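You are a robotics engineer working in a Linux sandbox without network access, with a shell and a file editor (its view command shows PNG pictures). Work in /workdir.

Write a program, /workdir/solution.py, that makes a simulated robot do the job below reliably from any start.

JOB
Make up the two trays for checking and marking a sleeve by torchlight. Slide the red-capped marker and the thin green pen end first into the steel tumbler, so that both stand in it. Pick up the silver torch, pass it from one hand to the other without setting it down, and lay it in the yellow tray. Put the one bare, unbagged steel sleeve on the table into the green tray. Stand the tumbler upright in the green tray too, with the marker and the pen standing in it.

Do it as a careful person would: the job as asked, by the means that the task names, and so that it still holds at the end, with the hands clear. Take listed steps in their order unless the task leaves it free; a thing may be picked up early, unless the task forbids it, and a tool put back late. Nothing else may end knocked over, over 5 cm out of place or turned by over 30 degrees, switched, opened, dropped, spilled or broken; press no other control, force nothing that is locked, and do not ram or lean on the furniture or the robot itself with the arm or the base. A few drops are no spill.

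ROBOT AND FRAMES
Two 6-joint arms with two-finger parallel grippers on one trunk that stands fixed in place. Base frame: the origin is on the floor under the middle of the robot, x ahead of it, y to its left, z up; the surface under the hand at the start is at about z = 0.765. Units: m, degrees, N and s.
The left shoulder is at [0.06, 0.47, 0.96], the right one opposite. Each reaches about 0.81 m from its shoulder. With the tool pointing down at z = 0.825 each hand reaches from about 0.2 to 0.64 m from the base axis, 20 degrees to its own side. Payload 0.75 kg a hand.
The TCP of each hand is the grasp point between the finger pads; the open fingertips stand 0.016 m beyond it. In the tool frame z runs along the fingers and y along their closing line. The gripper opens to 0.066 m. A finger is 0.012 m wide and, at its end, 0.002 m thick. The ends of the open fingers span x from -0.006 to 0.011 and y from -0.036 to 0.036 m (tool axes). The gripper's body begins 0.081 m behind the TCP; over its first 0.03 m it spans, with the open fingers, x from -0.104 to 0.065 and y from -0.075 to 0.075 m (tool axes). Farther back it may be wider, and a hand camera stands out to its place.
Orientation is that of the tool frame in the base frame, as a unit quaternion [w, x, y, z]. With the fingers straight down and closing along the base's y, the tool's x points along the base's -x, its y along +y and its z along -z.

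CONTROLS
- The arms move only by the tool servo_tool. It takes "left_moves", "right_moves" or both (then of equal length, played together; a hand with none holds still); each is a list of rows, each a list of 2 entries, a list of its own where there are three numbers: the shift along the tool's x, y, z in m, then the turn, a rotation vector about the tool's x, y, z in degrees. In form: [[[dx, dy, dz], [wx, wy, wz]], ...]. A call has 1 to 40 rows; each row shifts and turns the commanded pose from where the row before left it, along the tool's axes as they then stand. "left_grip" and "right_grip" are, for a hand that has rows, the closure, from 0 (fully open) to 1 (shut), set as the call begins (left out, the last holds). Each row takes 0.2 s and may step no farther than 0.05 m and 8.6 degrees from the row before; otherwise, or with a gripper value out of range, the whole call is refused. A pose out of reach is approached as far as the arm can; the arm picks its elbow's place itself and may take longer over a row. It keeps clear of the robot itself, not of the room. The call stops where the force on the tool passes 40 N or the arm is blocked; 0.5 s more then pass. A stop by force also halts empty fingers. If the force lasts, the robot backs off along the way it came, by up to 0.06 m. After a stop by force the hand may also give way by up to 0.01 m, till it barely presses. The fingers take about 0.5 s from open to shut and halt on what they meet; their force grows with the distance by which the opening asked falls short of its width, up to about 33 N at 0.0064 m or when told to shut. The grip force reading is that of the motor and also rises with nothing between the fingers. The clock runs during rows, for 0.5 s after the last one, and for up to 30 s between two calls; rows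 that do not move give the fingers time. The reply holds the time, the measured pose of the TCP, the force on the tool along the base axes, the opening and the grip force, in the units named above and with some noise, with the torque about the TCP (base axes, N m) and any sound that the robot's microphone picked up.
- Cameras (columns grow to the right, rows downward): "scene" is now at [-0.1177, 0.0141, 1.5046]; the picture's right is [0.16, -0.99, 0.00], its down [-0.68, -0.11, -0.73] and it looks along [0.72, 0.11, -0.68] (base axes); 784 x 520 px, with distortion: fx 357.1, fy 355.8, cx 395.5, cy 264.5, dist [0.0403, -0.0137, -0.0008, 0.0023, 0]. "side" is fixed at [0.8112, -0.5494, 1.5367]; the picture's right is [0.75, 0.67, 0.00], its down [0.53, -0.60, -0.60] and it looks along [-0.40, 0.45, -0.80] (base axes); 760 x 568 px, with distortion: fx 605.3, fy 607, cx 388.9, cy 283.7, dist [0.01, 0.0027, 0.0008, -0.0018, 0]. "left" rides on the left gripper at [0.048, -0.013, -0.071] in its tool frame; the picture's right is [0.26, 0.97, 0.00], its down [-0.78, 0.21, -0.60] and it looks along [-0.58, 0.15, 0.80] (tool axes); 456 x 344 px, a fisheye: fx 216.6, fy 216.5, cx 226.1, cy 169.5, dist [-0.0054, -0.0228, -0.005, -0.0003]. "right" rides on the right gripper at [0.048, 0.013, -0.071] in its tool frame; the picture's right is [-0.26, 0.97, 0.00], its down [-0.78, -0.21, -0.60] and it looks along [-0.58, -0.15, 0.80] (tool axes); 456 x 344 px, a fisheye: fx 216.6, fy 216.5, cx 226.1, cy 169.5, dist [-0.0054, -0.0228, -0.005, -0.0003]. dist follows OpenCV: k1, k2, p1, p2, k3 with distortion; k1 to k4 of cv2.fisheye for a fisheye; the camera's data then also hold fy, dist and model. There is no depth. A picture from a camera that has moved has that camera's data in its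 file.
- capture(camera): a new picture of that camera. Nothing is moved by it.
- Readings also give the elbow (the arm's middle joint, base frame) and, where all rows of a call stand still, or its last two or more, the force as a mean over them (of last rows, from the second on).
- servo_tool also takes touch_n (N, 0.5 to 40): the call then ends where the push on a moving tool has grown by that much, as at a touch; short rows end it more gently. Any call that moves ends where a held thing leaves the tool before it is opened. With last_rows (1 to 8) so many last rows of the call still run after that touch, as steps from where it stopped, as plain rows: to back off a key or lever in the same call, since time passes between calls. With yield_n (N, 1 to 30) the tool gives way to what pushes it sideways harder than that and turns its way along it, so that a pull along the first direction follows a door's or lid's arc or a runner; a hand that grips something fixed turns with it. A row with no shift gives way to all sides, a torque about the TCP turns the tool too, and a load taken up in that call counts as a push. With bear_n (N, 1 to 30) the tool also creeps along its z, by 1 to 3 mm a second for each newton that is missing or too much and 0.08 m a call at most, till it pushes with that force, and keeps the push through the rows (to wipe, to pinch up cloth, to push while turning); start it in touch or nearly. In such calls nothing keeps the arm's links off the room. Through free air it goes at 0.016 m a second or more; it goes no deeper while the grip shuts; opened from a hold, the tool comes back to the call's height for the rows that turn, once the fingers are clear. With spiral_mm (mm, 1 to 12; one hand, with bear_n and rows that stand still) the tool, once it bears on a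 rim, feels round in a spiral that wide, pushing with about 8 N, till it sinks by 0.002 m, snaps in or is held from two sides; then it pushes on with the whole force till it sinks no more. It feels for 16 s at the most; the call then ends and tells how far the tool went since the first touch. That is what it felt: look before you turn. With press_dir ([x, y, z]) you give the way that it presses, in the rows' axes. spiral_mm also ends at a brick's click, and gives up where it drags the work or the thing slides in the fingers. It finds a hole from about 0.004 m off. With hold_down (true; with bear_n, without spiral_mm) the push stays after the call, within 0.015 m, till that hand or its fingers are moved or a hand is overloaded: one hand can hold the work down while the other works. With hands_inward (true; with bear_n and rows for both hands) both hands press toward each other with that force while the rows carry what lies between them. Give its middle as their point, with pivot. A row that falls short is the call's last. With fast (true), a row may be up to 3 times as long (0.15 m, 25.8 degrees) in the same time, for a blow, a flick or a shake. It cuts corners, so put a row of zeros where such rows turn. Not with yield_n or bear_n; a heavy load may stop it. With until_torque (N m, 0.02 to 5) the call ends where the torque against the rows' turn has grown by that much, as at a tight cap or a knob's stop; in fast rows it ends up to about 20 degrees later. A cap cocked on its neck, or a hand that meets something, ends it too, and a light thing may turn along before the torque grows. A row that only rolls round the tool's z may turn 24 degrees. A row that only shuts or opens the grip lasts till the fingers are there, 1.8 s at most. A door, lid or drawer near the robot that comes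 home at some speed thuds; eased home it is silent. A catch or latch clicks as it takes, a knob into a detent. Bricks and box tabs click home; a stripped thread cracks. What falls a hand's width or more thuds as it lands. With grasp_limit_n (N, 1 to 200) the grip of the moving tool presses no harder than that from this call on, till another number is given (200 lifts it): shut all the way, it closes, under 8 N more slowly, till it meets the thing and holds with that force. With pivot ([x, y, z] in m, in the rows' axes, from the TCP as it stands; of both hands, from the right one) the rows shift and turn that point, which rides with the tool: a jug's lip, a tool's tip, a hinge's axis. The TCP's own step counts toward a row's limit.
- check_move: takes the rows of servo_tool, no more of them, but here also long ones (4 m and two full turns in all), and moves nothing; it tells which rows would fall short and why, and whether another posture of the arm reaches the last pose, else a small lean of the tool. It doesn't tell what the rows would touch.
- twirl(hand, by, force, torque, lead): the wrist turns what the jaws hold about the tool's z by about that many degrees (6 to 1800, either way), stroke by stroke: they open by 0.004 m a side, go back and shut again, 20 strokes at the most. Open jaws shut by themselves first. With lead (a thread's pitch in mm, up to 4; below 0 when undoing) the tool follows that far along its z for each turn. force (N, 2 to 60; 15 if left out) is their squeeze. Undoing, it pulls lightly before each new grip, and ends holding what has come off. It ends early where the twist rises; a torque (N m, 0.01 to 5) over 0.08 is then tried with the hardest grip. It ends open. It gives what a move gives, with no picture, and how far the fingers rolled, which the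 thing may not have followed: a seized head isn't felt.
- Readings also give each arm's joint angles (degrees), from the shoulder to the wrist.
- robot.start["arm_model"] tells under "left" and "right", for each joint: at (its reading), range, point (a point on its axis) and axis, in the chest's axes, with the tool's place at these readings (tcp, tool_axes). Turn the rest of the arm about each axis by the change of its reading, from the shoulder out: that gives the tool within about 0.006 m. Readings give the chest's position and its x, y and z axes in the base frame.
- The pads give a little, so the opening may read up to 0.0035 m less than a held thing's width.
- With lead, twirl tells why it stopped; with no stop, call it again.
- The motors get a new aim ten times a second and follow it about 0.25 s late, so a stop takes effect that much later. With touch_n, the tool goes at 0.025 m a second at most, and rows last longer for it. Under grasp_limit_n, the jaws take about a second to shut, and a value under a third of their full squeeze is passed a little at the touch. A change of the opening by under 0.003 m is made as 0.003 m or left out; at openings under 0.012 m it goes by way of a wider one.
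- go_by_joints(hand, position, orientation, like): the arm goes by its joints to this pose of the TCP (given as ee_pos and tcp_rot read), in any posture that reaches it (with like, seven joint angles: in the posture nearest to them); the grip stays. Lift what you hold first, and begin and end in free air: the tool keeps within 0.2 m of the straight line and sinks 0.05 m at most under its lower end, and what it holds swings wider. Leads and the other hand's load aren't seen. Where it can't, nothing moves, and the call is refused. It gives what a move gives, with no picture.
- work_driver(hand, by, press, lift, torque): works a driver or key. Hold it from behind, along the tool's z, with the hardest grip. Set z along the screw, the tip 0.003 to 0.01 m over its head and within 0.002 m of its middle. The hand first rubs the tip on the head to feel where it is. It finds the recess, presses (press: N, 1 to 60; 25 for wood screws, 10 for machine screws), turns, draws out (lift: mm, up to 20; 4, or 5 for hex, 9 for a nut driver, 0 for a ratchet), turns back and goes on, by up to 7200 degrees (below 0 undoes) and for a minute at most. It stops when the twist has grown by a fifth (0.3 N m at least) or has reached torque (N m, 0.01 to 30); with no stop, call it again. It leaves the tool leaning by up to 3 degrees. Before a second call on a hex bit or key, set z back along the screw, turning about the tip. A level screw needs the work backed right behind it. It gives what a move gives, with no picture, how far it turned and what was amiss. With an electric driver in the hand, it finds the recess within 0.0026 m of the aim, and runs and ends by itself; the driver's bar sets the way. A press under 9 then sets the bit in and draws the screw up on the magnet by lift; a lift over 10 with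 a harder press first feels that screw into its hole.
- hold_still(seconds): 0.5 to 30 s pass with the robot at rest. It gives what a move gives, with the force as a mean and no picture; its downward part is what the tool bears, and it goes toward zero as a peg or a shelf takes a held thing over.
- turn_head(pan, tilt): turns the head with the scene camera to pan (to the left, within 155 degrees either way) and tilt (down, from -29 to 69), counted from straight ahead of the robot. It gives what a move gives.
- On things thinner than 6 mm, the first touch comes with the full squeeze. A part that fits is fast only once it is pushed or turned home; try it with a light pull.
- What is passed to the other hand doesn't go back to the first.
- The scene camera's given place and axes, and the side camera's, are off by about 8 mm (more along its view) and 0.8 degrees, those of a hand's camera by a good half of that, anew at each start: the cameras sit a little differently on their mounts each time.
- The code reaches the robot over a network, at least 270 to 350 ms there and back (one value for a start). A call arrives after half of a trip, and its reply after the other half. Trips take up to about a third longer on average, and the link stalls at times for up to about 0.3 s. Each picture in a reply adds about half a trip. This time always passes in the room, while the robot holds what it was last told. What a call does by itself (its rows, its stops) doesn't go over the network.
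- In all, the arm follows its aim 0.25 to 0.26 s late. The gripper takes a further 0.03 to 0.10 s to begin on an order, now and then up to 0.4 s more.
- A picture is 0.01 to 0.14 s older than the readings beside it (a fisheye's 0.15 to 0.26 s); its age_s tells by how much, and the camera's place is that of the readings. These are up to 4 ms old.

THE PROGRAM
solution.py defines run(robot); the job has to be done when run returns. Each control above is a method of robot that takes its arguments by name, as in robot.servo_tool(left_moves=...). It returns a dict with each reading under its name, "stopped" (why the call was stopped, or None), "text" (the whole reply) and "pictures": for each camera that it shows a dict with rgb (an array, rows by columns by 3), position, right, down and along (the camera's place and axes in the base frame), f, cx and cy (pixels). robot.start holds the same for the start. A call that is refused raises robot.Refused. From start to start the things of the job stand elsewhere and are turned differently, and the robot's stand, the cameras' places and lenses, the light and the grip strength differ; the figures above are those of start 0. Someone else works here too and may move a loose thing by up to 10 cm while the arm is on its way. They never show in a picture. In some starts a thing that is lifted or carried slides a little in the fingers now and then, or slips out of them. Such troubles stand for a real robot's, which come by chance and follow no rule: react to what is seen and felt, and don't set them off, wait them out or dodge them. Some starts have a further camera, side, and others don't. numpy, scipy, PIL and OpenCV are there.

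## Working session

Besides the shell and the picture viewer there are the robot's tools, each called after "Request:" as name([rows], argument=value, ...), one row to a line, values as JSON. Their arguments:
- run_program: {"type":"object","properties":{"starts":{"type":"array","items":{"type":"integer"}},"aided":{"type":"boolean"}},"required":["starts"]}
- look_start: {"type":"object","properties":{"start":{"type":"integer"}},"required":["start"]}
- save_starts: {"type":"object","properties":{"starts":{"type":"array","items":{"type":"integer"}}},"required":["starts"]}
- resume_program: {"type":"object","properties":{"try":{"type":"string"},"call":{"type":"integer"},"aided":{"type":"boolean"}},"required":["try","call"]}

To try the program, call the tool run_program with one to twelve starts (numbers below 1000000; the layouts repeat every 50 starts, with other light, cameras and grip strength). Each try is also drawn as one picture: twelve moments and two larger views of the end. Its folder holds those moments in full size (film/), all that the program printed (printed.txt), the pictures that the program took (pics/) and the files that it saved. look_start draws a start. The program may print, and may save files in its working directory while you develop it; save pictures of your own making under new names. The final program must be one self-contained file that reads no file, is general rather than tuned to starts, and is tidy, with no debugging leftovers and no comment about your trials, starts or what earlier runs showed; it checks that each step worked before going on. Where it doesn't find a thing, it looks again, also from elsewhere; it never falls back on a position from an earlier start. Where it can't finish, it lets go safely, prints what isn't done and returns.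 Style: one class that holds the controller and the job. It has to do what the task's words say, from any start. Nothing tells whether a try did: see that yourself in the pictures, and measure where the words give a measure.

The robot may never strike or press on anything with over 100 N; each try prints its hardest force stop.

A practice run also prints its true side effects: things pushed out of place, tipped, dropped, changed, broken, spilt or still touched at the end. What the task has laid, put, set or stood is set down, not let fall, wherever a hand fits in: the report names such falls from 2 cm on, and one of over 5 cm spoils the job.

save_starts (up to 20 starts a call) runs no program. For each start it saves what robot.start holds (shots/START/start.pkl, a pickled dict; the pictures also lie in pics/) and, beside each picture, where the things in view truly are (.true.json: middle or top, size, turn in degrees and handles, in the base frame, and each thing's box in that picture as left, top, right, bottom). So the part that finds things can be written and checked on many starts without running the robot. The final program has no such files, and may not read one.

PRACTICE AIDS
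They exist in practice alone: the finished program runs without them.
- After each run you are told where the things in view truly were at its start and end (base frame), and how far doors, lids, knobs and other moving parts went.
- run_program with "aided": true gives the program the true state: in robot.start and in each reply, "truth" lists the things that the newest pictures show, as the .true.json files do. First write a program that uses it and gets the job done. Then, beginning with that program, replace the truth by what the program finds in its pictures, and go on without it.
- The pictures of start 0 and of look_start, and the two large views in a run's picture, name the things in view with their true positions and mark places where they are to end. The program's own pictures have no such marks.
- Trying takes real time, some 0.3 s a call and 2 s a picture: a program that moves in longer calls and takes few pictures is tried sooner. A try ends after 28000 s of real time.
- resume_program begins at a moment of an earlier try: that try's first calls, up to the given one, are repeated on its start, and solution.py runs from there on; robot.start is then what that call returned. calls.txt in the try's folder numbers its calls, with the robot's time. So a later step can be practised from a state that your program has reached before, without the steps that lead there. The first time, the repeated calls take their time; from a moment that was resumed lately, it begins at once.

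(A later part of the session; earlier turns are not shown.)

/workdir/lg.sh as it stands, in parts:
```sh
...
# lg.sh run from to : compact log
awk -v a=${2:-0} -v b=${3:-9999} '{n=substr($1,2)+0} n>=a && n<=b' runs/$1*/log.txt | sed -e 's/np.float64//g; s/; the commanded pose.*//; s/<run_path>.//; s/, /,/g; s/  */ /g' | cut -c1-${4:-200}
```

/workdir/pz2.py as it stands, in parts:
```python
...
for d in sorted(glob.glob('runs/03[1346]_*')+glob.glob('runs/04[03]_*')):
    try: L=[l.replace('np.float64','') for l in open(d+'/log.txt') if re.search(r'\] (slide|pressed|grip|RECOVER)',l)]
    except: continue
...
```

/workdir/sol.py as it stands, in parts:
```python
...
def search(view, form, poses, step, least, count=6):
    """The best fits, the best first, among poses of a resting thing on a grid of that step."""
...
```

Request:
run_program(starts=[198,199,191,291,248,249,142,143], aided=true)

```text
start 198: the program ran to its end; ended at 389 s after 148 calls; force stops 0; side effects: none; picture: runs/045_start198/film.png
truly, at the start (base frame, m): marker pen middle [0.457, -0.205, 0.774], turned 97.0 degrees; tumbler top [0.535, 0.026, 0.769], turned -144.0 degrees; pen middle [0.378, -0.121, 0.77], turned -75.0 degrees; torch middle [0.445, 0.18, 0.787], turned 179.0 degrees; yellow sample tray top [0.562, -0.162, 0.767], turned 91.0 degrees; bare steel sleeve middle [0.418, 0.084, 0.782], turned 79.0 degrees; green bore-ok tray top [0.56, 0.289, 0.767], turned -9.0 degrees; steel tumbler middle [0.535, 0.026, 0.814], turned -144.0 degrees; green bore-ok tray middle [0.56, 0.289, 0.782], turned -9.0 degrees; yellow sample tray middle [0.562, -0.162, 0.782], turned 91.0 degrees
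truly, at the end (base frame, m): marker pen middle [0.536, 0.31, 0.839], turned -12.0 degrees; tumbler top [0.523, 0.3, 0.773], turned -35.0 degrees; pen middle [0.516, 0.307, 0.836], turned -65.0 degrees; torch middle [0.571, -0.173, 0.787], turned 93.0 degrees; yellow sample tray top [0.566, -0.17, 0.767], turned 91.0 degrees; bare steel sleeve middle [0.602, 0.283, 0.786], turned 37.0 degrees; green bore-ok tray top [0.56, 0.289, 0.767], turned -9.0 degrees; steel tumbler middle [0.523, 0.3, 0.818], turned -35.0 degrees; lid middle [0.55, -0.67, 1.013], turned 90.0 degrees; green water bottle middle [0.55, -0.67, 0.891], turned 90.0 degrees; green bore-ok tray middle [0.56, 0.289, 0.782], turned -9.0 degrees
Done: both trays are made up.

start 199: the program ran to its end; ended at 443 s after 175 calls; force stops 0; side effects: none; picture: runs/045_start199/film.png
truly, at the start (base frame, m): marker pen middle [0.428, -0.225, 0.774], turned 72.0 degrees; tumbler top [0.557, 0.063, 0.769], turned 0.0 degrees; pen middle [0.334, -0.144, 0.77], turned 93.0 degrees; torch middle [0.378, 0.119, 0.787], turned 174.0 degrees; yellow sample tray top [0.561, -0.225, 0.767], turned -83.0 degrees; bare steel sleeve middle [0.46, 0.002, 0.782], turned 104.0 degrees; green bore-ok tray top [0.554, 0.239, 0.767], turned -94.0 degrees; steel tumbler middle [0.557, 0.063, 0.814], turned 0.0 degrees; green bore-ok tray middle [0.554, 0.239, 0.782], turned -94.0 degrees; yellow sample tray middle [0.561, -0.225, 0.782], turned -83.0 degrees; bagged steel sleeve middle [0.715, 0.26, 0.785], turned 130.0 degrees; milky bag middle [0.716, 0.278, 0.767]; milky bag middle [0.719, 0.268, 0.766]
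truly, at the end (base frame, m): marker pen middle [0.556, 0.26, 0.84], turned 83.0 degrees; tumbler top [0.56, 0.279, 0.773], turned -10.0 degrees; pen middle [0.571, 0.274, 0.836], turned -51.0 degrees; torch middle [0.578, -0.228, 0.785], turned 98.0 degrees; yellow sample tray top [0.563, -0.227, 0.767], turned -84.0 degrees; bare steel sleeve middle [0.555, 0.198, 0.786], turned 162.0 degrees; green bore-ok tray top [0.554, 0.239, 0.767], turned -94.0 degrees; steel tumbler middle [0.56, 0.279, 0.818], turned -10.0 degrees; green water bottle middle [0.5, -0.72, 0.891], turned 90.0 degrees
Setback: the right hand closed to 0.000 m on the marker.
Done: both trays are made up.

start 191: the program ran to its end; ended at 451 s after 177 calls; force stops 0; side effects: none; picture: runs/045_start191/film.png
truly, at the start (base frame, m): marker pen middle [0.446, -0.205, 0.774], turned -170.0 degrees; tumbler top [0.527, 0.014, 0.769], turned 124.0 degrees; pen middle [0.388, -0.097, 0.77], turned -107.0 degrees; torch middle [0.422, 0.169, 0.787], turned -107.0 degrees; yellow sample tray top [0.594, -0.197, 0.767], turned -92.0 degrees; bare steel sleeve middle [0.468, -0.098, 0.782], turned 7.0 degrees; green bore-ok tray top [0.591, 0.224, 0.767], turned 86.0 degrees; steel tumbler middle [0.527, 0.014, 0.814], turned 124.0 degrees; yellow sample tray middle [0.594, -0.197, 0.782], turned -92.0 degrees; green bore-ok tray middle [0.591, 0.224, 0.782], turned 86.0 degrees; bagged steel sleeve middle [0.763, -0.189, 0.783], turned -172.0 degrees; bagged steel sleeve middle [0.79, -0.115, 0.783], turned -70.0 degrees; bagged steel sleeve middle [0.763, -0.265, 0.783], turned 112.0 degrees
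truly, at the end (base frame, m): marker pen middle [0.6, 0.163, 0.84], turned -25.0 degrees; tumbler top [0.59, 0.178, 0.773], turned 114.0 degrees; pen middle [0.6, 0.196, 0.841], turned -105.0 degrees; torch middle [0.611, -0.204, 0.787], turned 90.0 degrees; yellow sample tray top [0.591, -0.201, 0.767], turned -93.0 degrees; bare steel sleeve middle [0.596, 0.263, 0.786], turned 8.0 degrees; green bore-ok tray top [0.591, 0.224, 0.767], turned 86.0 degrees; steel tumbler middle [0.59, 0.178, 0.818], turned 114.0 degrees; lid middle [0.55, -0.72, 1.013], turned 90.0 degrees; green water bottle middle [0.55, -0.72, 0.891], turned 90.0 degrees
Done: both trays are made up.

start 291: the program ran to its end; ended at 471 s after 179 calls; force stops 0; side effects: none; picture: runs/045_start291/film.png
truly, at the start (base frame, m): marker pen middle [0.446, -0.205, 0.774], turned -170.0 degrees; tumbler top [0.527, 0.014, 0.769], turned 124.0 degrees; pen middle [0.388, -0.097, 0.77], turned -107.0 degrees; torch middle [0.422, 0.169, 0.787], turned -107.0 degrees; yellow sample tray top [0.594, -0.197, 0.767], turned -92.0 degrees; bare steel sleeve middle [0.468, -0.098, 0.782], turned 7.0 degrees; green bore-ok tray top [0.591, 0.224, 0.767], turned 86.0 degrees; steel tumbler middle [0.527, 0.014, 0.814], turned 124.0 degrees; green bore-ok tray middle [0.591, 0.224, 0.782], turned 86.0 degrees; bagged steel sleeve middle [0.765, 0.26, 0.785], turned 130.0 degrees; yellow sample tray middle [0.594, -0.197, 0.782], turned -92.0 degrees; milky bag middle [0.766, 0.279, 0.767]; milky bag middle [0.769, 0.268, 0.766]
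truly, at the end (base frame, m): marker pen middle [0.613, 0.272, 0.837], turned 89.0 degrees; tumbler top [0.608, 0.262, 0.773], turned 129.0 degrees; pen middle [0.606, 0.244, 0.837], turned -49.0 degrees; torch middle [0.599, -0.207, 0.787], turned 90.0 degrees; yellow sample tray top [0.59, -0.204, 0.767], turned -93.0 degrees; bare steel sleeve middle [0.594, 0.181, 0.786], turned 100.0 degrees; green bore-ok tray top [0.591, 0.224, 0.767], turned 86.0 degrees; steel tumbler middle [0.608, 0.262, 0.818], turned 129.0 degrees; lid middle [0.55, -0.72, 1.013], turned 90.0 degrees; green water bottle middle [0.55, -0.72, 0.891], turned 90.0 degrees
Done: both trays are made up.

start 248: the program ran to its end; ended at 403 s after 155 calls; force stops 0; side effects: none; picture: runs/045_start248/film.png
truly, at the start (base frame, m): marker pen middle [0.457, -0.205, 0.774], turned 97.0 degrees; tumbler top [0.535, 0.026, 0.769], turned -144.0 degrees; pen middle [0.378, -0.121, 0.77], turned -75.0 degrees; torch middle [0.445, 0.18, 0.787], turned 179.0 degrees; yellow sample tray top [0.562, -0.162, 0.767], turned 91.0 degrees; bare steel sleeve middle [0.418, 0.084, 0.782], turned 79.0 degrees; green bore-ok tray top [0.56, 0.289, 0.767], turned -9.0 degrees; steel tumbler middle [0.535, 0.026, 0.814], turned -144.0 degrees; green bore-ok tray middle [0.56, 0.289, 0.782], turned -9.0 degrees; yellow sample tray middle [0.562, -0.162, 0.782], turned 91.0 degrees; bagged steel sleeve middle [0.765, 0.31, 0.785], turned 130.0 degrees
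truly, at the end (base frame, m): marker pen middle [0.531, 0.316, 0.841], turned -131.0 degrees; tumbler top [0.521, 0.3, 0.773], turned -35.0 degrees; pen middle [0.527, 0.278, 0.843], turned 110.0 degrees; torch middle [0.572, -0.17, 0.787], turned 95.0 degrees; yellow sample tray top [0.562, -0.17, 0.767], turned 91.0 degrees; bare steel sleeve middle [0.603, 0.283, 0.786], turned 67.0 degrees; green bore-ok tray top [0.56, 0.289, 0.767], turned -9.0 degrees; steel tumbler middle [0.521, 0.3, 0.818], turned -35.0 degrees; lid middle [0.55, -0.67, 1.013], turned 90.0 degrees; green water bottle middle [0.55, -0.67, 0.891], turned 90.0 degrees; green bore-ok tray middle [0.56, 0.289, 0.782], turned -9.0 degrees
Done: both trays are made up.

start 249: the program ran to its end; ended at 416 s after 155 calls; force stops 0; side effects: none; picture: runs/045_start249/film.png
truly, at the start (base frame, m): marker pen middle [0.428, -0.225, 0.774], turned 72.0 degrees; tumbler top [0.557, 0.063, 0.769], turned 0.0 degrees; pen middle [0.334, -0.144, 0.77], turned 93.0 degrees; torch middle [0.378, 0.119, 0.787], turned 174.0 degrees; yellow sample tray top [0.561, -0.225, 0.767], turned -83.0 degrees; bare steel sleeve middle [0.46, 0.002, 0.782], turned 104.0 degrees; green bore-ok tray top [0.554, 0.239, 0.767], turned -94.0 degrees; steel tumbler middle [0.557, 0.063, 0.814], turned 0.0 degrees; green bore-ok tray middle [0.554, 0.239, 0.782], turned -94.0 degrees; bagged steel sleeve middle [0.715, 0.26, 0.785], turned 130.0 degrees; milky bag middle [0.716, 0.278, 0.767]; milky bag middle [0.719, 0.268, 0.766]; yellow sample tray middle [0.561, -0.225, 0.782], turned -83.0 degrees
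truly, at the end (base frame, m): marker pen middle [0.551, 0.267, 0.839], turned 170.0 degrees; tumbler top [0.562, 0.276, 0.773], turned 8.0 degrees; pen middle [0.545, 0.282, 0.84], turned -179.0 degrees; torch middle [0.57, -0.233, 0.785], turned 99.0 degrees; yellow sample tray top [0.561, -0.229, 0.767], turned -84.0 degrees; bare steel sleeve middle [0.551, 0.199, 0.786], turned 134.0 degrees; green bore-ok tray top [0.554, 0.239, 0.767], turned -94.0 degrees; steel tumbler middle [0.562, 0.276, 0.818], turned 8.0 degrees; lid middle [0.5, -0.72, 1.013], turned 90.0 degrees; green water bottle middle [0.5, -0.72, 0.891], turned 90.0 degrees
Done: both trays are made up.

start 142: the program ran to its end; ended at 462 s after 164 calls; force stops 1, the hardest at 40 N; side effects: none; picture: runs/045_start142/film.png
truly, at the start (base frame, m): marker pen middle [0.484, -0.212, 0.774], turned 87.0 degrees; tumbler top [0.518, -0.08, 0.769], turned 87.0 degrees; pen middle [0.331, -0.2, 0.77], turned -65.0 degrees; torch middle [0.377, 0.149, 0.787], turned -76.0 degrees; yellow sample tray top [0.57, -0.25, 0.767], turned 90.0 degrees; bare steel sleeve middle [0.365, -0.079, 0.782], turned 178.0 degrees; green bore-ok tray top [0.521, 0.074, 0.767], turned -85.0 degrees; steel tumbler middle [0.518, -0.08, 0.814], turned 87.0 degrees; green bore-ok tray middle [0.521, 0.074, 0.782], turned -85.0 degrees; yellow sample tray middle [0.57, -0.25, 0.782], turned 90.0 degrees; bagged steel sleeve middle [0.715, 0.21, 0.785], turned 130.0 degrees
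truly, at the end (base frame, m): marker pen middle [0.517, 0.123, 0.838], turned 56.0 degrees; tumbler top [0.525, 0.13, 0.773], turned 174.0 degrees; pen middle [0.538, 0.122, 0.836], turned -168.0 degrees; torch middle [0.585, -0.259, 0.787], turned 93.0 degrees; yellow sample tray top [0.575, -0.258, 0.767], turned 91.0 degrees; bare steel sleeve middle [0.531, 0.033, 0.786], turned -145.0 degrees; green bore-ok tray top [0.521, 0.074, 0.767], turned -85.0 degrees; steel tumbler middle [0.525, 0.13, 0.818], turned 174.0 degrees; lid middle [0.5, -0.77, 1.013], turned 90.0 degrees; green water bottle middle [0.5, -0.77, 0.891], turned 90.0 degrees
Setback: the left hand was stopped in row 3 (left hand): the force on the tool passed its limit at 40 N (the readings are from after the stop); the commanded pose is now the measured one.
Done: both trays are made up.

start 143: the program ran to its end; ended at 434 s after 170 calls; force stops 0; side effects: none; picture: runs/045_start143/film.png
truly, at the start (base frame, m): marker pen middle [0.46, -0.092, 0.774], turned -94.0 degrees; tumbler top [0.539, 0.09, 0.769], turned -118.0 degrees; pen middle [0.349, -0.132, 0.77], turned 113.0 degrees; torch middle [0.387, 0.189, 0.787], turned 142.0 degrees; yellow sample tray top [0.57, -0.15, 0.767], turned 90.0 degrees; bare steel sleeve middle [0.379, 0.068, 0.782], turned 98.0 degrees; green bore-ok tray top [0.56, 0.27, 0.767], turned 90.0 degrees; steel tumbler middle [0.539, 0.09, 0.814], turned -118.0 degrees; green bore-ok tray middle [0.56, 0.27, 0.782], turned 90.0 degrees; yellow sample tray middle [0.57, -0.15, 0.782], turned 90.0 degrees; bagged steel sleeve middle [0.715, 0.31, 0.785], turned 130.0 degrees
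truly, at the end (base frame, m): marker pen middle [0.561, 0.216, 0.84], turned 102.0 degrees; tumbler top [0.563, 0.229, 0.773], turned -101.0 degrees; pen middle [0.567, 0.25, 0.842], turned 68.0 degrees; torch middle [0.572, -0.161, 0.787], turned 93.0 degrees; yellow sample tray top [0.567, -0.16, 0.767], turned 89.0 degrees; bare steel sleeve middle [0.562, 0.314, 0.786], turned 127.0 degrees; green bore-ok tray top [0.56, 0.27, 0.767], turned 90.0 degrees; steel tumbler middle [0.563, 0.229, 0.818], turned -101.0 degrees; lid middle [0.5, -0.67, 1.013], turned 90.0 degrees; green water bottle middle [0.5, -0.67, 0.891], turned 90.0 degrees
Done: both trays are made up.
```

```bash
cd /workdir; for s in 199 142; do echo == $s; n=$(grep -n RECOVER runs/045_start$s/log.txt | head -1 | cut -d: -f1); sed -n "$((n-16)),$((n+14))p" runs/045_start$s/log.txt | sed -e 's/np.float64//g; s/, /,/g; s/  */ /g' | cut -c1-170; done;  for d in runs/045_*; do echo $d; grep -E '\] (slide|pressed|grip)' $d/log.txt | sed -e 's/np.float64//g; s/, /,/g; s/  */ /g' | awk '{a[NR]=$0} END{for(i=1;i<=NR;i++) if(a[i] ~ /pressed/ && a[i+2] ~ /pressed/) {print a[i], "|", a[i+1], "|", a[i+2], "|", a[i+3]}}' | python3 -c "
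import sys,re
for l in sys.stdin:
    p=l.split('|'); e=[re.search(r'err (\[.*?\])',x)[1] for x in p[:3]]; F=[re.search(r'F (\[.*?\])',x)[1] for x in p]
    print(' ',p[0].split()[0],eval(e[0])[2],'->',eval(e[2])[2],'F push',F[1],'relaxed',F[2],'shut',F[3],p[3].split()[5:6])
"; done
```

```text
== 199
[7] plan_pick right marker tumbler (3.03,'gap',0.044,'z',[-0.1,-0.29,-0.95],'x',[-0.3,-0.9,0.31])
[8] travel right [0.451,-0.203,0.884] err [-0.6,1.5,1.1] [0.1,0.1,-0.0] q [37.0,40.0,66.0,-6.0,90.0,-33.0] F [-15.6,-11.4,-1.5] w 0.066 0.1
[9] LOOK right ('marker',) d [0.9,-0.0,1.1] e [-2.4,-2.9,1.3]
[9] yellow tray ok [(0.86,0.78,2.3)] est-true [10.0,-2.9,0.5] tilt 0
[9] marker ok [(0.83,1.0,1.4)] est-true [0.3,-2.6,0.0] tilt 0
[9] sleeve ok [(0.69,1.0,1.1)] est-true [3.7,-2.0,0.5] tilt 0
[9] pen ok [(0.47,0.51,0.9)] est-true [1.5,-2.7,0.0] tilt 0
[9] plan_pick right marker tumbler (2.88,'gap',0.044,'z',[-0.1,-0.29,-0.95],'x',[-0.31,-0.9,0.31])
[10] grip right 0.044 -> 0.0439 0.1 F [-0.2,-0.3,3.5]
[11] travel right [0.451,-0.161,0.849] err [-0.0,-2.6,-1.0] [0.3,0.1,0.2] q [40.0,48.0,58.0,-5.0,91.0,-30.0] F [-17.0,-14.6,0.5] w 0.0439 0.1
[12] slide right [0.448,-0.171,0.815] err [-0.7,-0.4,-0.1] [0.0,-0.1,-0.1] q [40.0,48.0,63.0,-5.0,85.0,-29.0] F [2.6,2.7,5.0] w 0.0439 0.0
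[13] slide right [0.444,-0.181,0.782] err [0.7,0.9,0.9] [-0.1,-0.2,-0.2] q [39.0,50.0,67.0,-6.0,80.0,-28.0] F [5.3,5.9,9.3] w 0.0437 0.1
[14] pressed right [0.444,-0.181,0.782] err [0.6,1.0,0.9] [-0.3,-0.3,-0.4] q [39.0,50.0,67.0,-6.0,80.0,-28.0] F [-11.4,-8.3,4.8] w 0.0439 0.1
[15] slide right [0.444,-0.182,0.777] err [1.4,2.3,5.2] [-0.3,-0.4,-0.3] q [39.0,50.0,67.0,-6.0,80.0,-28.0] F [9.5,9.5,14.8] w 0.0435 0.1
[16] pressed right [0.444,-0.181,0.782] err [0.6,1.0,0.8] [-0.2,-0.3,-0.3] q [39.0,50.0,67.0,-6.0,80.0,-28.0] F [-11.9,-8.0,6.8] w 0.0437 0.1
[17] grip right 0 -> 0.0 25.9 F [-12.0,-9.8,5.0]
[17] RECOVER the right hand closed to 0.000 m on the marker
[18] grip right 0.02 -> 0.0196 0.1 F [-6.6,-3.7,8.0]
[19] slide right [0.449,-0.165,0.83] err [1.5,0.6,-2.9] [-0.4,0.1,-0.1] q [40.0,50.0,58.0,-5.0,89.0,-29.0] F [0.2,-0.4,-7.5] w 0.02 0.1
[20] travel right [0.28,-0.47,1.06] err [-2.3,-0.7,6.4] [0.1,-1.4,0.3] q [-2.0,-27.0,115.0,4.0,92.0,-2.0] F [10.9,0.7,3.2] w 0.02 0.0
[21] grip right 0.066 -> 0.066 0.0 F [10.2,0.0,5.0]
[22] LOOK scene ('marker','tumbler') d [-9.6,5.2,-0.3] e [-0.7,-1.4,0.4]
[22] green tray ok [(0.86,1.0,1.0)] 
[22] yellow tray ok [(0.82,1.0,0.7)] 
[22] marker ok [(-0.41,1.0,1.4),(0.74,1.0,0.9),(0.73,1.0,5.0),(0.75,1.0,0.2)] est-true [6.0,-5.5,-1.0] tilt 36
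[22] tumbler ok [(0.72,1.0,0.3)] est-true [3.5,-0.1,-0.5] tilt 0
[22] torch ok [(0.54,1.0,0.8)] est-true [0.1,-2.7,-3.3] tilt 0
[22] sleeve ok [(0.59,1.0,0.6)] est-true [4.1,-1.9,0.5] tilt 0
[22] pen ok [(0.63,1.0,0.3)] est-true [1.6,-2.7,0.0] tilt 0
[22] plan_pick left marker tumbler None
[22] plan_pick right marker tumbler (4.06,'gap',0.044,'z',[0.13,0.28,-0.95],'x',[0.4,0.87,0.31])
== 142
[134] grip left 0 -> 0.0081 29.2 F [-12.0,13.9,4.7]
[135] LOOK left () d [1.9,2.9,-0.9] e [0.7,-0.3,-0.8]
[135] yellow tray ok [(0.84,0.59,1.1)] est-true [1.5,0.0,0.5] tilt 0
[135] marker ok [] 6.64 est-true [8.1,-5.1,-2.5] tilt 98
[135] tumbler ok [(0.53,0.5,2.7),(0.6,0.51,2.2),(0.6,0.52,4.5),(0.23,0.72,1.6)] est-true [5.1,-2.0,-4.5] tilt 3 held [-52.5,20.2,78.3] axis [0.542,0.105,-0.834]
[135] torch ok [(0.43,0.64,1.0)] est-true [-2.8,-1.4,0.7] tilt 108
[135] pen MISS [] 1.86 est-true [9.2,-4.4,-10.0] tilt 105
[136] slide left [0.537,-0.05,0.903] err [-1.0,1.8,-17.6] [1.4,0.7,-0.0] q [-50.0,55.0,43.0,13.0,42.0,150.0] F [-2.5,3.3,-11.6] w 0.0076 29.5
[137] slide left [0.537,-0.05,0.903] err [0.6,-0.7,-0.1] [-0.0,-0.2,-0.1] q [-50.0,54.0,43.0,13.0,42.0,150.0] F [-0.6,0.4,-10.2] w 0.0076 28.8
[138] LOOK left () d [2.1,2.5,-1.3] e [0.6,-0.2,-0.8]
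[138] yellow tray ok [(0.85,0.67,1.0)] est-true [1.3,0.2,0.5] tilt 0
[138] marker ok [] 6.91 est-true [-0.6,-1.8,-1.5] tilt 98
[138] tumbler ok [(0.41,0.54,1.9),(0.65,0.5,2.4),(0.48,0.56,3.1),(0.32,0.6,3.9)] est-true [-4.1,3.4,-0.6] tilt 4 held [-61.4,16.9,65.8] axis [0.621,0.166,-0.766]
[138] torch ok [(0.49,0.83,0.8)] est-true [-2.9,-1.2,0.7] tilt 108
[138] pen MISS [] 0.1 est-true [1.8,-0.2,-5.6] tilt 107
[139] travel left [0.421,0.064,0.91] err [116.2,-114.8,1.0] [5.3,-13.4,-77.3] q [-50.0,53.0,44.0,13.0,42.0,150.0] F [-15.5,17.0,-1.2] w 0.0076 29.6
[139] RECOVER the left hand was stopped in row 3 (left hand): the force on the tool passed its limit at 40 N (the readings are from after the stop); the commanded pose is
[141] travel left [0.28,0.47,1.06] err [-2.3,-2.7,2.1] [-0.0,-1.4,0.1] q [-1.0,-28.0,116.0,0.0,90.0,-3.0] F [12.6,-1.2,4.8] w 0.0076 29.3
[142] LOOK scene ('green tray',) d [-16.5,-2.1,16.7] e [0.1,-0.8,-0.7]
[142] green tray ok [(0.87,0.96,0.9)] 
[142] yellow tray ok [(0.75,0.86,0.6)] 
[142] marker MISS [] est-true [17.8,25.5,10.0] tilt 135
[142] torch ok [(0.48,1.0,0.3)] est-true [-2.8,-1.2,0.7] tilt 108
[142] sleeve ok [(0.76,1.0,1.5)] est-true [2.4,1.7,0.5] tilt 0
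[142] pen MISS [] est-true [20.1,9.2,19.4] tilt 62
[143] travel left [0.421,0.064,0.91] err [-2.2,3.3,-9.4] [-0.0,1.6,0.0] q [-59.0,42.0,62.0,30.0,79.0,62.0] F [-13.3,21.1,-1.1] w 0.0073 29.2
[144] LOOK left ('green tray','tumbler') d [-1.3,1.5,4.0] e [0.7,0.1,-0.7]
[144] green tray ok [(0.69,0.61,1.9)] est-true [5.1,3.2,0.5] tilt 0
[144] marker ok [] 4.46 est-true [-8.3,-14.8,2.0] tilt 105
[144] tumbler ok [(0.47,0.59,1.3),(0.57,0.57,1.6),(0.54,0.55,2.8),(0.24,0.65,2.5)] est-true [-2.2,-8.1,7.2] tilt 11 held [-64.7,23.1,63.2] axis [0.668,0.11,-0.736]
[144] pen ok [] 5.46 est-true [2.0,-1.5,13.3] tilt 70
runs/045_start142
  [12] 2.3 -> 2.3 F push [-16.8,-7.8,14.1] relaxed [-14.3,-4.8,6.3] shut [-0.4,-0.2,4.5] ['0.0157']
  [39] 1.5 -> 1.5 F push [-1.8,1.2,13.8] relaxed [0.5,4.5,7.0] shut [-3.7,1.2,10.0] ['0.0101']
runs/045_start143
  [12] 3.2 -> 2.9 F push [11.6,5.2,11.7] relaxed [-4.4,-3.1,6.0] shut [-0.9,-1.1,5.1] ['0.0191']
  [40] 3.4 -> 3.3 F push [3.8,11.7,15.5] relaxed [6.2,13.4,11.5] shut [-2.6,3.0,9.1] ['0.0088']
runs/045_start191
  [15] 0.4 -> 0.2 F push [-19.5,-13.8,17.5] relaxed [-11.3,-5.3,9.8] shut [-5.4,-4.8,3.5] ['0.019']
  [43] 2.2 -> 2.3 F push [19.8,-21.9,-1.7] relaxed [0.9,-0.8,-3.5] shut [13.5,-16.3,0.6] ['0.0086']
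runs/045_start198
  [13] -2.0 -> -2.2 F push [7.6,11.9,12.9] relaxed [7.3,11.3,7.3] shut [9.5,11.8,8.2] ['0.0166']
  [41] 0.2 -> -1.1 F push [0.1,4.0,11.0] relaxed [0.0,1.4,8.1] shut [4.4,5.6,6.4] ['0.0108']
runs/045_start199
  [14] 0.9 -> 0.8 F push [9.5,9.5,14.8] relaxed [-11.9,-8.0,6.8] shut [-12.0,-9.8,5.0] ['0.0']
  [29] 1.4 -> 1.3 F push [-3.9,-5.7,20.7] relaxed [-6.1,-1.0,8.3] shut [-2.2,-1.6,6.0] ['0.0154']
  [58] 2.1 -> 1.2 F push [-7.7,14.8,5.1] relaxed [-7.2,13.6,5.5] shut [2.1,-1.7,4.0] ['0.0078']
runs/045_start248
  [18] 0.5 -> -1.7 F push [-13.6,-11.1,8.4] relaxed [-8.4,-5.3,5.3] shut [-11.4,-6.4,3.8] ['0.0157']
  [47] -0.9 -> -0.6 F push [-4.7,-5.7,4.4] relaxed [-0.5,-1.1,2.9] shut [-2.1,-1.4,1.9] ['0.0088']
runs/045_start249
  [14] 0.3 -> 0.2 F push [0.6,0.7,9.4] relaxed [1.3,1.0,4.0] shut [5.5,4.5,3.9] ['0.0165']
  [42] 2.2 -> 2.2 F push [10.6,-15.4,9.1] relaxed [-7.4,14.0,5.2] shut [2.0,-2.4,6.3] ['0.008']
runs/045_start291
  [15] 1.2 -> 0.9 F push [-16.8,-11.4,19.7] relaxed [-10.1,-5.8,12.1] shut [-4.9,-5.4,3.4] ['0.0189']
```

```bash
cd /workdir && grep -n "park\|PARK" src/*.py; sed -n 605,660p src/e_job.py; sed -n 880,1082p src/e_job.py
```

```text
src/e_job.py:8:PARKED = {hand: pose(SHOULDER[hand] + (0.22, 0, 0.10), DOWN) for hand in HANDS}
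src/e_job.py:448:        self.park(other(hand))
src/e_job.py:453:        """Look with the head, past the parked hands. Gives the names of what is seen."""
src/e_job.py:455:            self.park(hand)
src/e_job.py:478:                self.park(other(hand))
src/e_job.py:605:    def park(self, hand):
src/e_job.py:606:        if not self.is_parked(hand):
src/e_job.py:607:            self.travel(hand, PARKED[hand])
src/e_job.py:611:    def is_parked(self, hand):
src/e_job.py:612:        return alike(self.tool(hand), PARKED[hand], 0.05, 30 * DEG)
src/e_job.py:616:        start, parked = self.posture(hand), joints(hand, PARKED[hand])
src/e_job.py:617:        self.follow(hand, [np.r_[start[0], parked[1:5], start[5]], parked], 0.04, WIDEST)
src/e_job.py:893:        self.park(giver)
src/e_job.py:1031:        if not self.is_parked(hand):
src/e_job.py:1074:            self.attempt(self.park, hand)
    def park(self, hand):
        if not self.is_parked(hand):
            self.travel(hand, PARKED[hand])
        if not self.load(hand) and self.opening(hand) < WIDEST - 0.004:
            self.set_grip(hand, WIDEST)

    def is_parked(self, hand):
        return alike(self.tool(hand), PARKED[hand], 0.05, 30 * DEG)

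    def draw_in(self, hand):
        """Park from the start, before the table is known: in towards the shoulder first, then round."""
        start, parked = self.posture(hand), joints(hand, PARKED[hand])
        self.follow(hand, [np.r_[start[0], parked[1:5], start[5]], parked], 0.04, WIDEST)

    # ------------------------------------------------------------ planning

    def targets_in_tumbler(self, name):
        """Poses in which a pen may be let go in the tumbler. It goes in where there is most room;
        the first leans outwards enough to sink against the rim, and so leaves room for the second."""
        tumbler = self.pose_of("tumbler")
        entries = np.vstack([0 * UP, *(radius * circle(16) for radius in (0.007, 0.014, 0.020))])
        ways = 0.4 * entries + 0.15 * UP
        paths = carry(tumbler, 0.75 * entries[:, None] + np.linspace(0.33, 1, 12)[:, None] * ways[:, None])
        rooms = [distance(thing, self.pose_of(thing), paths).min(1) for thing in ("tumbler", *self.standing)]
        best = np.min(rooms, 0).argmax()
        leans = (4, 9, 13, 17) if self.standing else (9, 12, 16)
        towards, lean, end = grid(np.arange(24) * 15 * DEG, DEG * np.array(leans), (-1, 1))
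        foot, rise = 0.75 * entries[best], tumbler[:3, :3] @ ways[best]
        cost = (0.3 if self.standing else 1.2) * (1 - np.cos(towards + self.state[self.part["tumbler"][2]]))
        if not self.standing:
            foot = vec(np.cos(towards), np.sin(towards), 0) * (0.019 - 0.093 * np.tan(lean))[:, None]
            rise, cost = 0.115 * UP, cost + 10 * (lean - lean.min())
        return Record(poses=tumbler @ in_tumbler(name, foot, towards, lean, end), cost=cost, rise=rise)

    def targets_in_middle(self, name):
        """Poses on the free table that both hands reach. A tipped tumbler is stood up there; failing that,
        it is laid with its mouth towards the robot, from where it can be."""
        x, y, yaw, lying = grid(np.arange(0.38, 0.52, 0.025), np.arange(-6, 7) * 0.025, np.arange(12) * 30 * DEG,
                                np.arange(1 + self.is_tipped(name)))
        poses = np.where(lying[:, None, None], resting(self.form(name), x, y, yaw), resting(SHAPES[name], x, y, yaw))
        points = carry(poses, SHAPES[name].skin)
        cost = 25 * (np.hypot(x - SHOULDER["left"][0], abs(y) + SHOULDER["left"][1]) - 0.56)
        for thing in self.resting - {name}:
            margin = 0.11 if thing == "tumbler" else 0.05
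            cost += pinch_cost(distance(thing, self.pose_of(thing), points).min(1), margin)
        cost += IMPOSSIBLE * np.array([self.tray_under(at[:3, 3]) is not None for at in poses])
        best = np.argsort(cost + IMPOSSIBLE * lying * (np.cos(yaw) > -0.8))[:240]
        onward = self.onward_cost(name, poses[best]) if name in PENS and "tumbler" in self.resting else 8 * lying[best]
        return Record(poses=poses[best], cost=cost[best] + onward, rise=0.055 * UP)

    def targets(self, name, goal):
        """Poses in which a thing may be set down at a goal, their costs, and the way up from them."""
        form, rise = SHAPES[name], 0.055 * UP
        if goal == "tumbler":
            return self.targets_in_tumbler(name)
        if goal == MIDDLE:
            raise Setback(f"the {name} does not sit in the {hand} hand as planned")
        self.regrasped.discard(name)
        self.lift(hand, 0.05)
        self.check_hold(name)

    def pass_torch(self):
        giver = self.held["torch"].hand
        self.travel(giver, self.plan_pass(giver))
        self.check_hold("torch")
        self.grasp(other(giver), "torch", GOALS["torch"])
        self.torch_taker = other(giver)
        self.set_grip(giver, WIDEST)
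        self.slide(giver, backed(self.tool(giver), 0.07))
        self.park(giver)
        self.check_hold("torch")

    def way_down(self, name, goal):
        """Poses of the tool from above the goal to where it lets go of its load. The torch only just fits
        its tray: one end goes in first and up to the wall, then the other is lowered."""
        hold = self.held[name]
        plan = self.plan_put(hold.hand, name, goal, inverse(hold.pose)[None], np.array([hold.gap]), np.zeros(1))
        if plan is None:
            raise Setback(f"the {hold.hand} hand finds no way to set the {name} down")
        if goal != "yellow tray":
            return shifted(plan.end, np.array([plan.rise, plan.rise - 0.012 * unit(plan.rise), 0 * UP]))
        torch, ways = plan.end @ hold.pose, []
        for along in np.outer((-1, 1), unit(torch[:3, 2] * (1, 1, 0))):
            low_end = pose(torch[:3, 3] + 0.08 * along, np.eye(3))
            tilted = low_end @ pose(0 * UP, turn(14 * DEG * np.cross(UP, along))) @ inverse(low_end) @ plan.end
            shifts = np.outer((-0.012, -0.012, 0.013, 0.008), along) + np.outer((0.055, 0.013, 0.011, 0), UP)
            ways.append(shifted(np.stack([tilted, tilted, tilted, plan.end]), shifts))
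        return min(ways, key=lambda way: self.reach_cost(hold.hand, way)
                   + pinch_cost(self.hand_room(hold.hand, way, hold.gap, [name]).min(), 0.012))

    def way_aside(self, name):
        """Poses of the tool, fingers down, that set its load on the nearest free place, however it sits in them.
        They follow an arc about the lowest point of a rod, so that one that hangs is drawn out flat."""
        hold = self.held[name]
        skin = carry(hold.pose, self.skin(name))
        aside, _, depth = skin[skin[:, 2].argmax()]
        depths = TIP_Z + max(depth - TIP_Z, 0) * (np.cos(np.linspace(0, np.pi / 2, 5)) if name in RODS else np.ones(1))
        asides = np.sign(aside) * np.sqrt(aside ** 2 + depths[0] ** 2 - depths ** 2)
        arc = pose(-vec(np.r_[aside, asides], 0, np.r_[depths[0] + 0.05, depths]), np.eye(3))
        x, y, yaw = grid(np.arange(0.36, 0.62, 0.03), np.arange(-15, 16) * 0.03, np.arange(8) * 45 * DEG)
        ways = pose(vec(x, y, TABLE), about_z(yaw) @ DOWN)[:, None] @ arc

        def crowding(some):
            return (pinch_cost(self.hand_room(hold.hand, ways[some], hold.gap, [name]).min(1), 0.012)
                    + pinch_cost(self.room(hold.hand, carry(ways[some], skin), [name]).min(1), 0.05))

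        outlying = pinch_cost(ways[:, -1, 0, 3] - WORK_X[0] - 0.06, 0.06) + 60 * np.maximum(abs(y) - 0.24, 0)
        best, _ = cheapest(self.reach_cost(hold.hand, ways) + self.detour(hold.hand, ways[:, 0]) + outlying, crowding)
        if best is None:
            raise Setback(f"the {hold.hand} hand finds no free place for the {name}")
        return ways[best]

    def hover(self, name, goal):
        """Bring the held thing over a tray or the tumbler, looking on the way and once more from there.
        Gives the way down."""
        hold, way = self.held[name], self.way_down(name, goal)
        for looks_left in (2, 1, 0):
            expected = self.pose_of(goal)
            seen = self.inspect(hold.hand, goal, way[0], name)
            if not {name, goal} <= seen or self.is_tipped(goal):
                raise Setback(f"the {hold.hand} hand does not see the {name} and the {goal} as it expects")
            way, found, seat = self.way_down(name, goal), self.pose_of(goal), hold.pose
            if np.linalg.norm((found - expected)[:3, 3]) < 0.03 or not looks_left:
                self.travel(hold.hand, way[0])
                if self.last_look(name, goal) and alike(seat, hold.pose, 0.012, 10 * DEG):
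                    break
        return self.pose_of(goal) @ inverse(found) @ way @ seat @ inverse(hold.pose)

    def put(self, name, goal):
        """Set the held thing down at the goal; let go only when it is down and inside."""
        hold = self.held[name]
        if goal in SHAPES:
            way = self.hover(name, goal)
        else:
            way = self.way_aside(name) if goal == ANYWHERE else self.way_down(name, goal)
            self.travel(hold.hand, way[0])
        for station in way[1:-1]:
            self.slide(hold.hand, station, 0.012)
        short = self.press(hold.hand, way[-1], -UP, 0.003 * (name not in PENS), 0.012)
        if goal != ANYWHERE:
            if short > (0.03 if goal == "tumbler" and hold.tries > 1 else 0.015):
                raise Setback(f"the {name} met something on its way down")
            if name == "tumbler" and goal in TRAYS and name in self.look(hold.hand) \
                    and self.pose_of(name)[2, 2] < np.cos(12 * DEG):
                raise Setback("the tumbler has come down leaning")
            if not self.feels_load(hold.hand) or goal in SHAPES and not self.is_in(name, goal):
                raise Setback(f"the {name} has not come down where it should")
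        self.release(name, goal)

    def release(self, name, goal):
        at, hold = self.pose_of(name), self.held.pop(name)
        self.stir()
        if goal == "tumbler":
            self.standing[name] = inverse(self.pose_of(goal)) @ at
            self.evidence[name] *= 0
        else:
            self.note_resting(name, at, 0.005)
        if goal == MIDDLE:
            self.relayed.add(name)
        self.set_grip(hold.hand, hold.gap)
        self.slide(hold.hand, backed(self.tool(hold.hand), 0.07))

    def carry_on(self, name):
        """Bring a held thing to where it is to go; if that fails twice, or it hangs, set it back on the table."""
        hold = self.held[name]
        hold.tries += 1
        goal = hold.goal if hold.tries <= 2 else MIDDLE if hold.tries == 3 and hold.seen else ANYWHERE
        if hold.tries > 1:
            self.locate(*{goal} & {*SHAPES})
            if name in RODS and not hold.seen and self.has_swung(name):
                goal = ANYWHERE
        if goal == OTHER_HAND:
            self.pass_torch()
        elif goal in SHAPES and goal not in self.resting:
            raise Setback(f"the {goal} is not found")
        else:
            self.put(name, goal)

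    def advance(self, name):
        """Take the next step that brings a thing nearer to its goal, or see that it is there.
        Gives how many steps that counts for: a search in vain is not worth repeating often."""
        if self.tipped and GOALS[name] == "tumbler":
            name = "tumbler"
        if self.held:
            self.carry_on(*self.held)
        elif self.locate(name, GOALS[name]):
            return STEPS_A_THING // 2
        elif self.is_done(name):
            self.checked.add(name)
        elif self.tipped and GOALS[name] == "tumbler":
            return 1
        elif plan := self.plan_step(name):
            self.pick(plan)
        else:
            print(f"Setback: neither hand can take the {name}.")
            if name not in self.overlook(name):
                self.note_missed(name)
            return STEPS_A_THING // 4
        return 1

    def recover(self, hand):
        """After a setback: lift what the hand still holds, or else ease the fingers and draw back."""
        name = self.load(hand)
        if self.feels_load(hand):
            self.lift(hand, (0.15 if name in RODS else 0.05) - self.height(name))
            return
        self.note_dropped(hand)
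        if not self.is_parked(hand):
            pinching = self.opening(hand) > self.ordered_gap[hand] + 0.003 or self.reading[f"{hand}_grasp_force"] > 5
            self.set_grip(hand, self.opening(hand) + 0.02 * pinching)
            self.slide(hand, backed(self.tool(hand), 0.05))

    def attempt(self, step, *arguments):
        """Gives what the step gives, or None after a setback. From that, an empty hand draws back first."""
        try:
            return step(*arguments)
        except Setback as setback:
            print(f"Setback: {setback}.")
        for hand in sorted(HANDS, key=lambda hand: bool(self.load(hand))):
            with contextlib.suppress(Setback):
                self.recover(hand)
        return None

    def check_all(self):
        lost = self.locate(*SHAPES)
        self.checked = {name for name in GOALS if name not in lost and self.is_done(name)}

    def undone(self):
        return [name for name in GOALS if name not in self.checked or not self.is_done(name)]

    def work(self, steps):
        """Always work at the first thing that is not seen done and has steps left; end with empty hands."""
        while names := [name for name in self.undone() if steps[name] > 0]:
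            steps[names[0]] -= self.attempt(self.advance, names[0]) or 2
        for _ in range(STEPS_A_THING):
            if self.held:
                self.attempt(self.carry_on, *self.held)

    def run(self):
        for hand in HANDS:
            self.calibrate(hand)
        for hand in HANDS:
            self.attempt(self.draw_in, hand)
        self.attempt(self.check_all)
        steps = dict.fromkeys(GOALS, STEPS_A_THING)
        self.work(steps)
        self.attempt(self.check_all)
        self.work(steps)
        undone = self.undone()
        for hand in HANDS:
            self.attempt(self.park, hand)
        for name in undone:
            print(f"Not done: the {name} is not seen in the {GOALS[name]}.")
        if not undone:
            print("Done: both trays are made up.")


def run(robot):
    Job(robot).run()
```

```bash
cd /workdir && sed -n 1,94p src/a_base.py; sed -n 1,30p src/e_job.py; sed -n 440,534p src/e_job.py
```

```text
"""Make up the two trays: pens into the tumbler, torch into the yellow tray,
sleeve and tumbler into the green tray.

The head camera finds the things, the hand cameras measure them from close by,
and one Kalman filter keeps their places together with the errors of the head
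and of both hands. Every grasp is chosen from many by reach and clearance.
"""
import contextlib
import itertools
from types import SimpleNamespace as Record

import cv2
import numpy as np
from scipy.linalg import block_diag
from scipy.spatial import cKDTree
from scipy.spatial.transform import Rotation

TABLE = 0.765
UP = np.array([0.0, 0.0, 1.0])
DEG = np.pi / 180
HANDS = ("left", "right")


# ---------------------------------------------------------------- geometry

def unit(v):
    return v / (np.linalg.norm(v, axis=-1, keepdims=True) + 1e-12)


def vec(x, y, z):
    """Vectors from three parts that are broadcast against each other."""
    return np.stack(np.broadcast_arrays(x, y, z), -1).astype(float)


def turn(rotvec):
    """Rotation matrices of rotation vectors."""
    rotvec = np.asarray(rotvec, float)
    return Rotation.from_rotvec(rotvec.reshape(-1, 3)).as_matrix().reshape(rotvec.shape + (3,))


def turn_of(axes):
    """Rotation vectors of rotation matrices."""
    return Rotation.from_matrix(axes).as_rotvec()


def about_x(angle):
    return turn(vec(angle, 0, 0))


def about_y(angle):
    return turn(vec(0, angle, 0))


def about_z(angle):
    return turn(vec(0, 0, angle))


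def pose(point, axes):
    """Homogeneous 4 x 4 poses."""
    point, axes = np.asarray(point, float), np.asarray(axes, float)
    out = np.zeros(np.broadcast_shapes(point.shape[:-1], axes.shape[:-2]) + (4, 4))
    out[..., :3, :3], out[..., :3, 3], out[..., 3, 3] = axes, point, 1
    return out


def inverse(poses):
    back = np.swapaxes(poses[..., :3, :3], -1, -2)
    return pose(-(back @ poses[..., :3, 3:])[..., 0], back)


def carry(poses, points):
    """Points (n, 3), given in the frame of each pose, in the outer frame."""
    return points @ np.swapaxes(poses[..., :3, :3], -1, -2) + poses[..., None, :3, 3]


def shifted(poses, by):
    return pose(poses[..., :3, 3] + by, poses[..., :3, :3])


def twisted(at, twists):
    """Poses after twists: each a shift and a turn about the pose's origin, in the base axes."""
    return pose(at[..., :3, 3] + twists[..., :3], turn(twists[..., 3:]) @ at[..., :3, :3])


def alike(a, b, apart, angle):
    """Whether two poses differ by less than that distance and that angle."""
    return np.linalg.norm((a - b)[:3, 3]) < apart and np.linalg.norm(turn_of(a[:3, :3].T @ b[:3, :3])) < angle


def grid(*ranges):
    """All combinations of the values, one array for each range."""
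    return [part.ravel() for part in np.meshgrid(*ranges, indexing="ij")]




# --------------------------------------------------------------------- job

GOALS = {"marker": "tumbler", "pen": "tumbler", "torch": "yellow tray", "sleeve": "green tray", "tumbler": "green tray"}
MIDDLE, ANYWHERE, OTHER_HAND = "middle of the table", "nearest free place", "other hand"
STEPS_A_THING = 20
PARKED = {hand: pose(SHOULDER[hand] + (0.22, 0, 0.10), DOWN) for hand in HANDS}
HEAD_VIEWS = ((0, 48), (-25, 52), (25, 52))
WORK_X, WORK_Y, STORE_X = (0.285, 0.76), (-0.8, 0.8), 0.67
PLATFORM_X, PLATFORM_Z = 0.18, 0.84
# Things are sought this far to the sides of the trays. Farther out stand other things, which the hands keep off.
SEARCH_SIDE, CLUTTER_SIDE, CLUTTER_X, CLUTTER_Z = 0.30, 0.38, 0.44, 1.04
# Standard deviations of twists: the error of the head's camera; that of a hand at its usual place,
# which comes from offsets of the joints; the rest of it, which wanders with the posture.
HEAD_ERROR = np.r_[0.008, 0.008, 0.008, [1.0 * DEG] * 3]
HAND_ERROR = np.r_[0.0022, 0.0022, 0.0022, [2.8 * DEG] * 3]
HAND_DRIFT = np.r_[0.003, 0.003, 0.003, [0.7 * DEG] * 3]
MOUNT_ERROR = np.r_[0.0045, 0.0035, 0.0045, [0.4 * DEG] * 3]
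MODEL_ERROR = np.r_[0.001, 0.001, 0.001, [1.2 * DEG] * 3]


class Setback(Exception):
    """A move or a step did not work; it may on another go."""


class Job:
    """The controller of both arms, what it knows of the table, and the steps of the job."""

    def __init__(self, robot):
        return seen

    def overlook(self, name):
        """Look down on the place of a thing with the nearer hand that sees. Gives the names of what is seen."""
        place = self.pose_of(name)[:3, 3]
        hand = min(HANDS, key=lambda hand: (hand in self.blind, np.linalg.norm(place - SHOULDER[hand])))
        x, y, _ = place - SHOULDER[hand]
        axes = about_z(np.arctan2(y, x))
        self.park(other(hand))
        near = pose(SHOULDER[hand] + axes @ (min(np.hypot(x, y) - 0.06, 0.46), 0, 0), axes @ DOWN)
        return self.inspect(hand, "tumbler" if name in self.standing else name, near, name)

    def look_round(self, names, pan, tilt):
        """Look with the head, past the parked hands. Gives the names of what is seen."""
        for hand in HANDS:
            self.park(hand)
        if np.abs(np.subtract(self.reading["head pan, tilt"], (pan, tilt))).max() > 1:
            self.reading = self.robot.turn_head(pan=pan, tilt=tilt)
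            self.cov[self.part["scene"], self.part["scene"]] += (HEAD_ERROR / 2) ** 2
        return self.look("scene", *names)

    def locate(self, *names):
        """See where these things are: with the head; with a hand where they were; then all over
        the table with the head and the hands. Gives the set of those that are not found.
        While the tumbler lies tipped, pens are not sought: they may be in it."""
        lost = set(names) - self.look_round(names, *HEAD_VIEWS[0])
        lost -= {*PENS} if self.tipped else set()
        for name in self.known():
            if name in lost:
                lost -= self.overlook(name)
        self.resting -= lost
        for pan, tilt in HEAD_VIEWS:
            if lost:
                lost -= self.look_round(lost, pan, tilt)
        for hand, swing in itertools.product(HANDS, (55, 25, -5)):
            axes = about_z(swing * DEG * (1 if hand == "right" else -1))
            above = pose(SHOULDER[hand] + axes @ (0.38, 0, 0.05), axes @ DOWN)
            if lost and hand not in self.blind and self.hand_room(hand, above, WIDEST, self.known()) > 0.01:
                self.park(other(hand))
                self.travel(hand, above)
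                lost -= self.look(hand, *lost)
        return lost

    # -------------------------------------------------------------- moving

    def room(self, hand, points, skip):
        """The least distance from each set of points to the other hand and to the things not skipped."""
        room = np.full(points.shape[:-1], 0.05)
        low, high = points.reshape(-1, 3).min(0) - 0.16, points.reshape(-1, 3).max(0) + 0.16
        for name in self.known():
            at = self.pose_of(name)
            if name not in skip and not (name in self.standing and "tumbler" in skip) \
                    and (low < at[:3, 3]).all() and (at[:3, 3] < high).all():
                room = np.minimum(room, distance(name, at, points) + 0.004 * (name in self.standing))
        partner = self.tool(other(hand))
        if (low - 0.1 < partner[:3, 3]).all() and (partner[:3, 3] < high + 0.1).all():
            tree = cKDTree(carry(partner, hand_points(self.opening(other(hand)))))
            room = np.minimum(room, tree.query(points, distance_upper_bound=0.06)[0] - 0.005)
        return room.min(-1)

    def hand_room(self, hand, poses, gap, skip=()):
        """The room around the hand at these poses; its fingertips may touch the table."""
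        local = hand_points(gap)
        points = carry(poses, local)
        x, y, z = np.moveaxis(points, -1, 0)
        height = z - TABLE + np.maximum(0.013 - 0.6 * (TIP_Z - local[..., 2]), 0)
        platform = np.maximum(x - PLATFORM_X, z - PLATFORM_Z)
        clutter = np.max([CLUTTER_X - x, CLUTTER_SIDE - self.beside_trays(y), z - CLUTTER_Z], 0)
        room = np.minimum(self.room(hand, points, skip), np.min([height, platform, clutter], (0, -1)))
        for pen in self.standing if "tumbler" in {*self.known()} - {*skip} else ():
            room = np.minimum(room, body_distance(carry(inverse(poses) @ self.pose_of(pen), PEN_AXIS)).min(-1) - 0.004)
        return room

    def passing_cost(self, hand, poses):
        """The cost of bringing the hand, as it is and with its load, through these poses.
        Wherever pens might lean out of the tumbler, or the torch might swing, is better kept clear too."""
        name, points = self.load(hand), carry(poses, hand_points(self.opening(hand)))
        room = self.hand_room(hand, poses, self.opening(hand), [name])
        if name:
            load = carry(poses @ self.held[name].pose, self.skin(name))
            room = np.minimum.reduce([room, self.room(hand, load, [name]), load[..., 2].min(-1) - TABLE])
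            points = np.concatenate([points, load], -2)
        cost = pinch_cost(room, 0.03)
        if name == "torch":
            cost = cost + 0.25 * pinch_cost(self.room(hand, carry(poses, TORCH_SWING), [name]), 0.02)
        if self.standing and "tumbler" in self.resting:
            x, y, z = np.moveaxis(points - self.pose_of("tumbler")[:3, 3], -1, 0)
            cost = cost + 2 * np.clip(1 - np.maximum(np.hypot(x, y) - 0.052, z - 0.14).min(-1) / 0.015, 0, 1)
        return cost

    def reach_cost(self, hand, stations, load=None):
        """The cost for the arm of passing each row of tool poses in turn. The sleeve is heavy for a stretched arm."""
        angles = self.angles(hand, stations)
        burden = (load == "sleeve") * np.clip((64 - angles[..., 2] / DEG) / 3, 0, 4) ** 2
        return (joint_cost(angles) + burden).max(-1) + 2 * (np.diff(angles, axis=-2)[..., 3:] ** 2).sum((-1, -2))
```

```bash
cd /workdir && tail -n +136 runs/045_start142/calls.txt | head -12 | cut -c1-200; grep -c "" runs/045_start142/calls.txt; ls runs/045_start142 | head -50 | tr '\n' ' '
```

```text
136 376.3 s servo_tool
137 377.7 s servo_tool
138 378.1 s capture
139 381.2 s servo_tool
140 390.1 s servo_tool
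141 392.6 s servo_tool
142 392.9 s capture
143 401.4 s servo_tool
144 401.8 s capture
145 407.7 s servo_tool
146 408.0 s capture
147 414.3 s servo_tool
164
calls.txt film film.png log.txt o004_scene.jpg o005_scene.jpg o007_right.jpg o009_right.jpg o016_right.jpg o018_right.jpg o021_right.jpg o023_right.jpg o031_scene.jpg o032_scene.jpg o034_right.jpg o036_right.jpg o043_right.jpg o045_right.jpg o047_right.jpg o049_right.jpg o057_scene.jpg o058_scene.jpg o060_left.jpg o062_left.jpg o069_left.jpg o071_left.jpg o074_left.jpg o076_right.jpg o086_right.jpg o088_right.jpg o090_right.jpg o099_scene.jpg o100_scene.jpg o102_left.jpg o104_left.jpg o108_left.jpg o111_left.jpg o113_left.jpg o115_left.jpg o123_scene.jpg o124_scene.jpg o127_left.jpg o129_left.jpg o135_left.jpg o138_left.jpg o142_scene.jpg o144_left.jpg o146_left.jpg o148_left.jpg o150_left.jpg 
```

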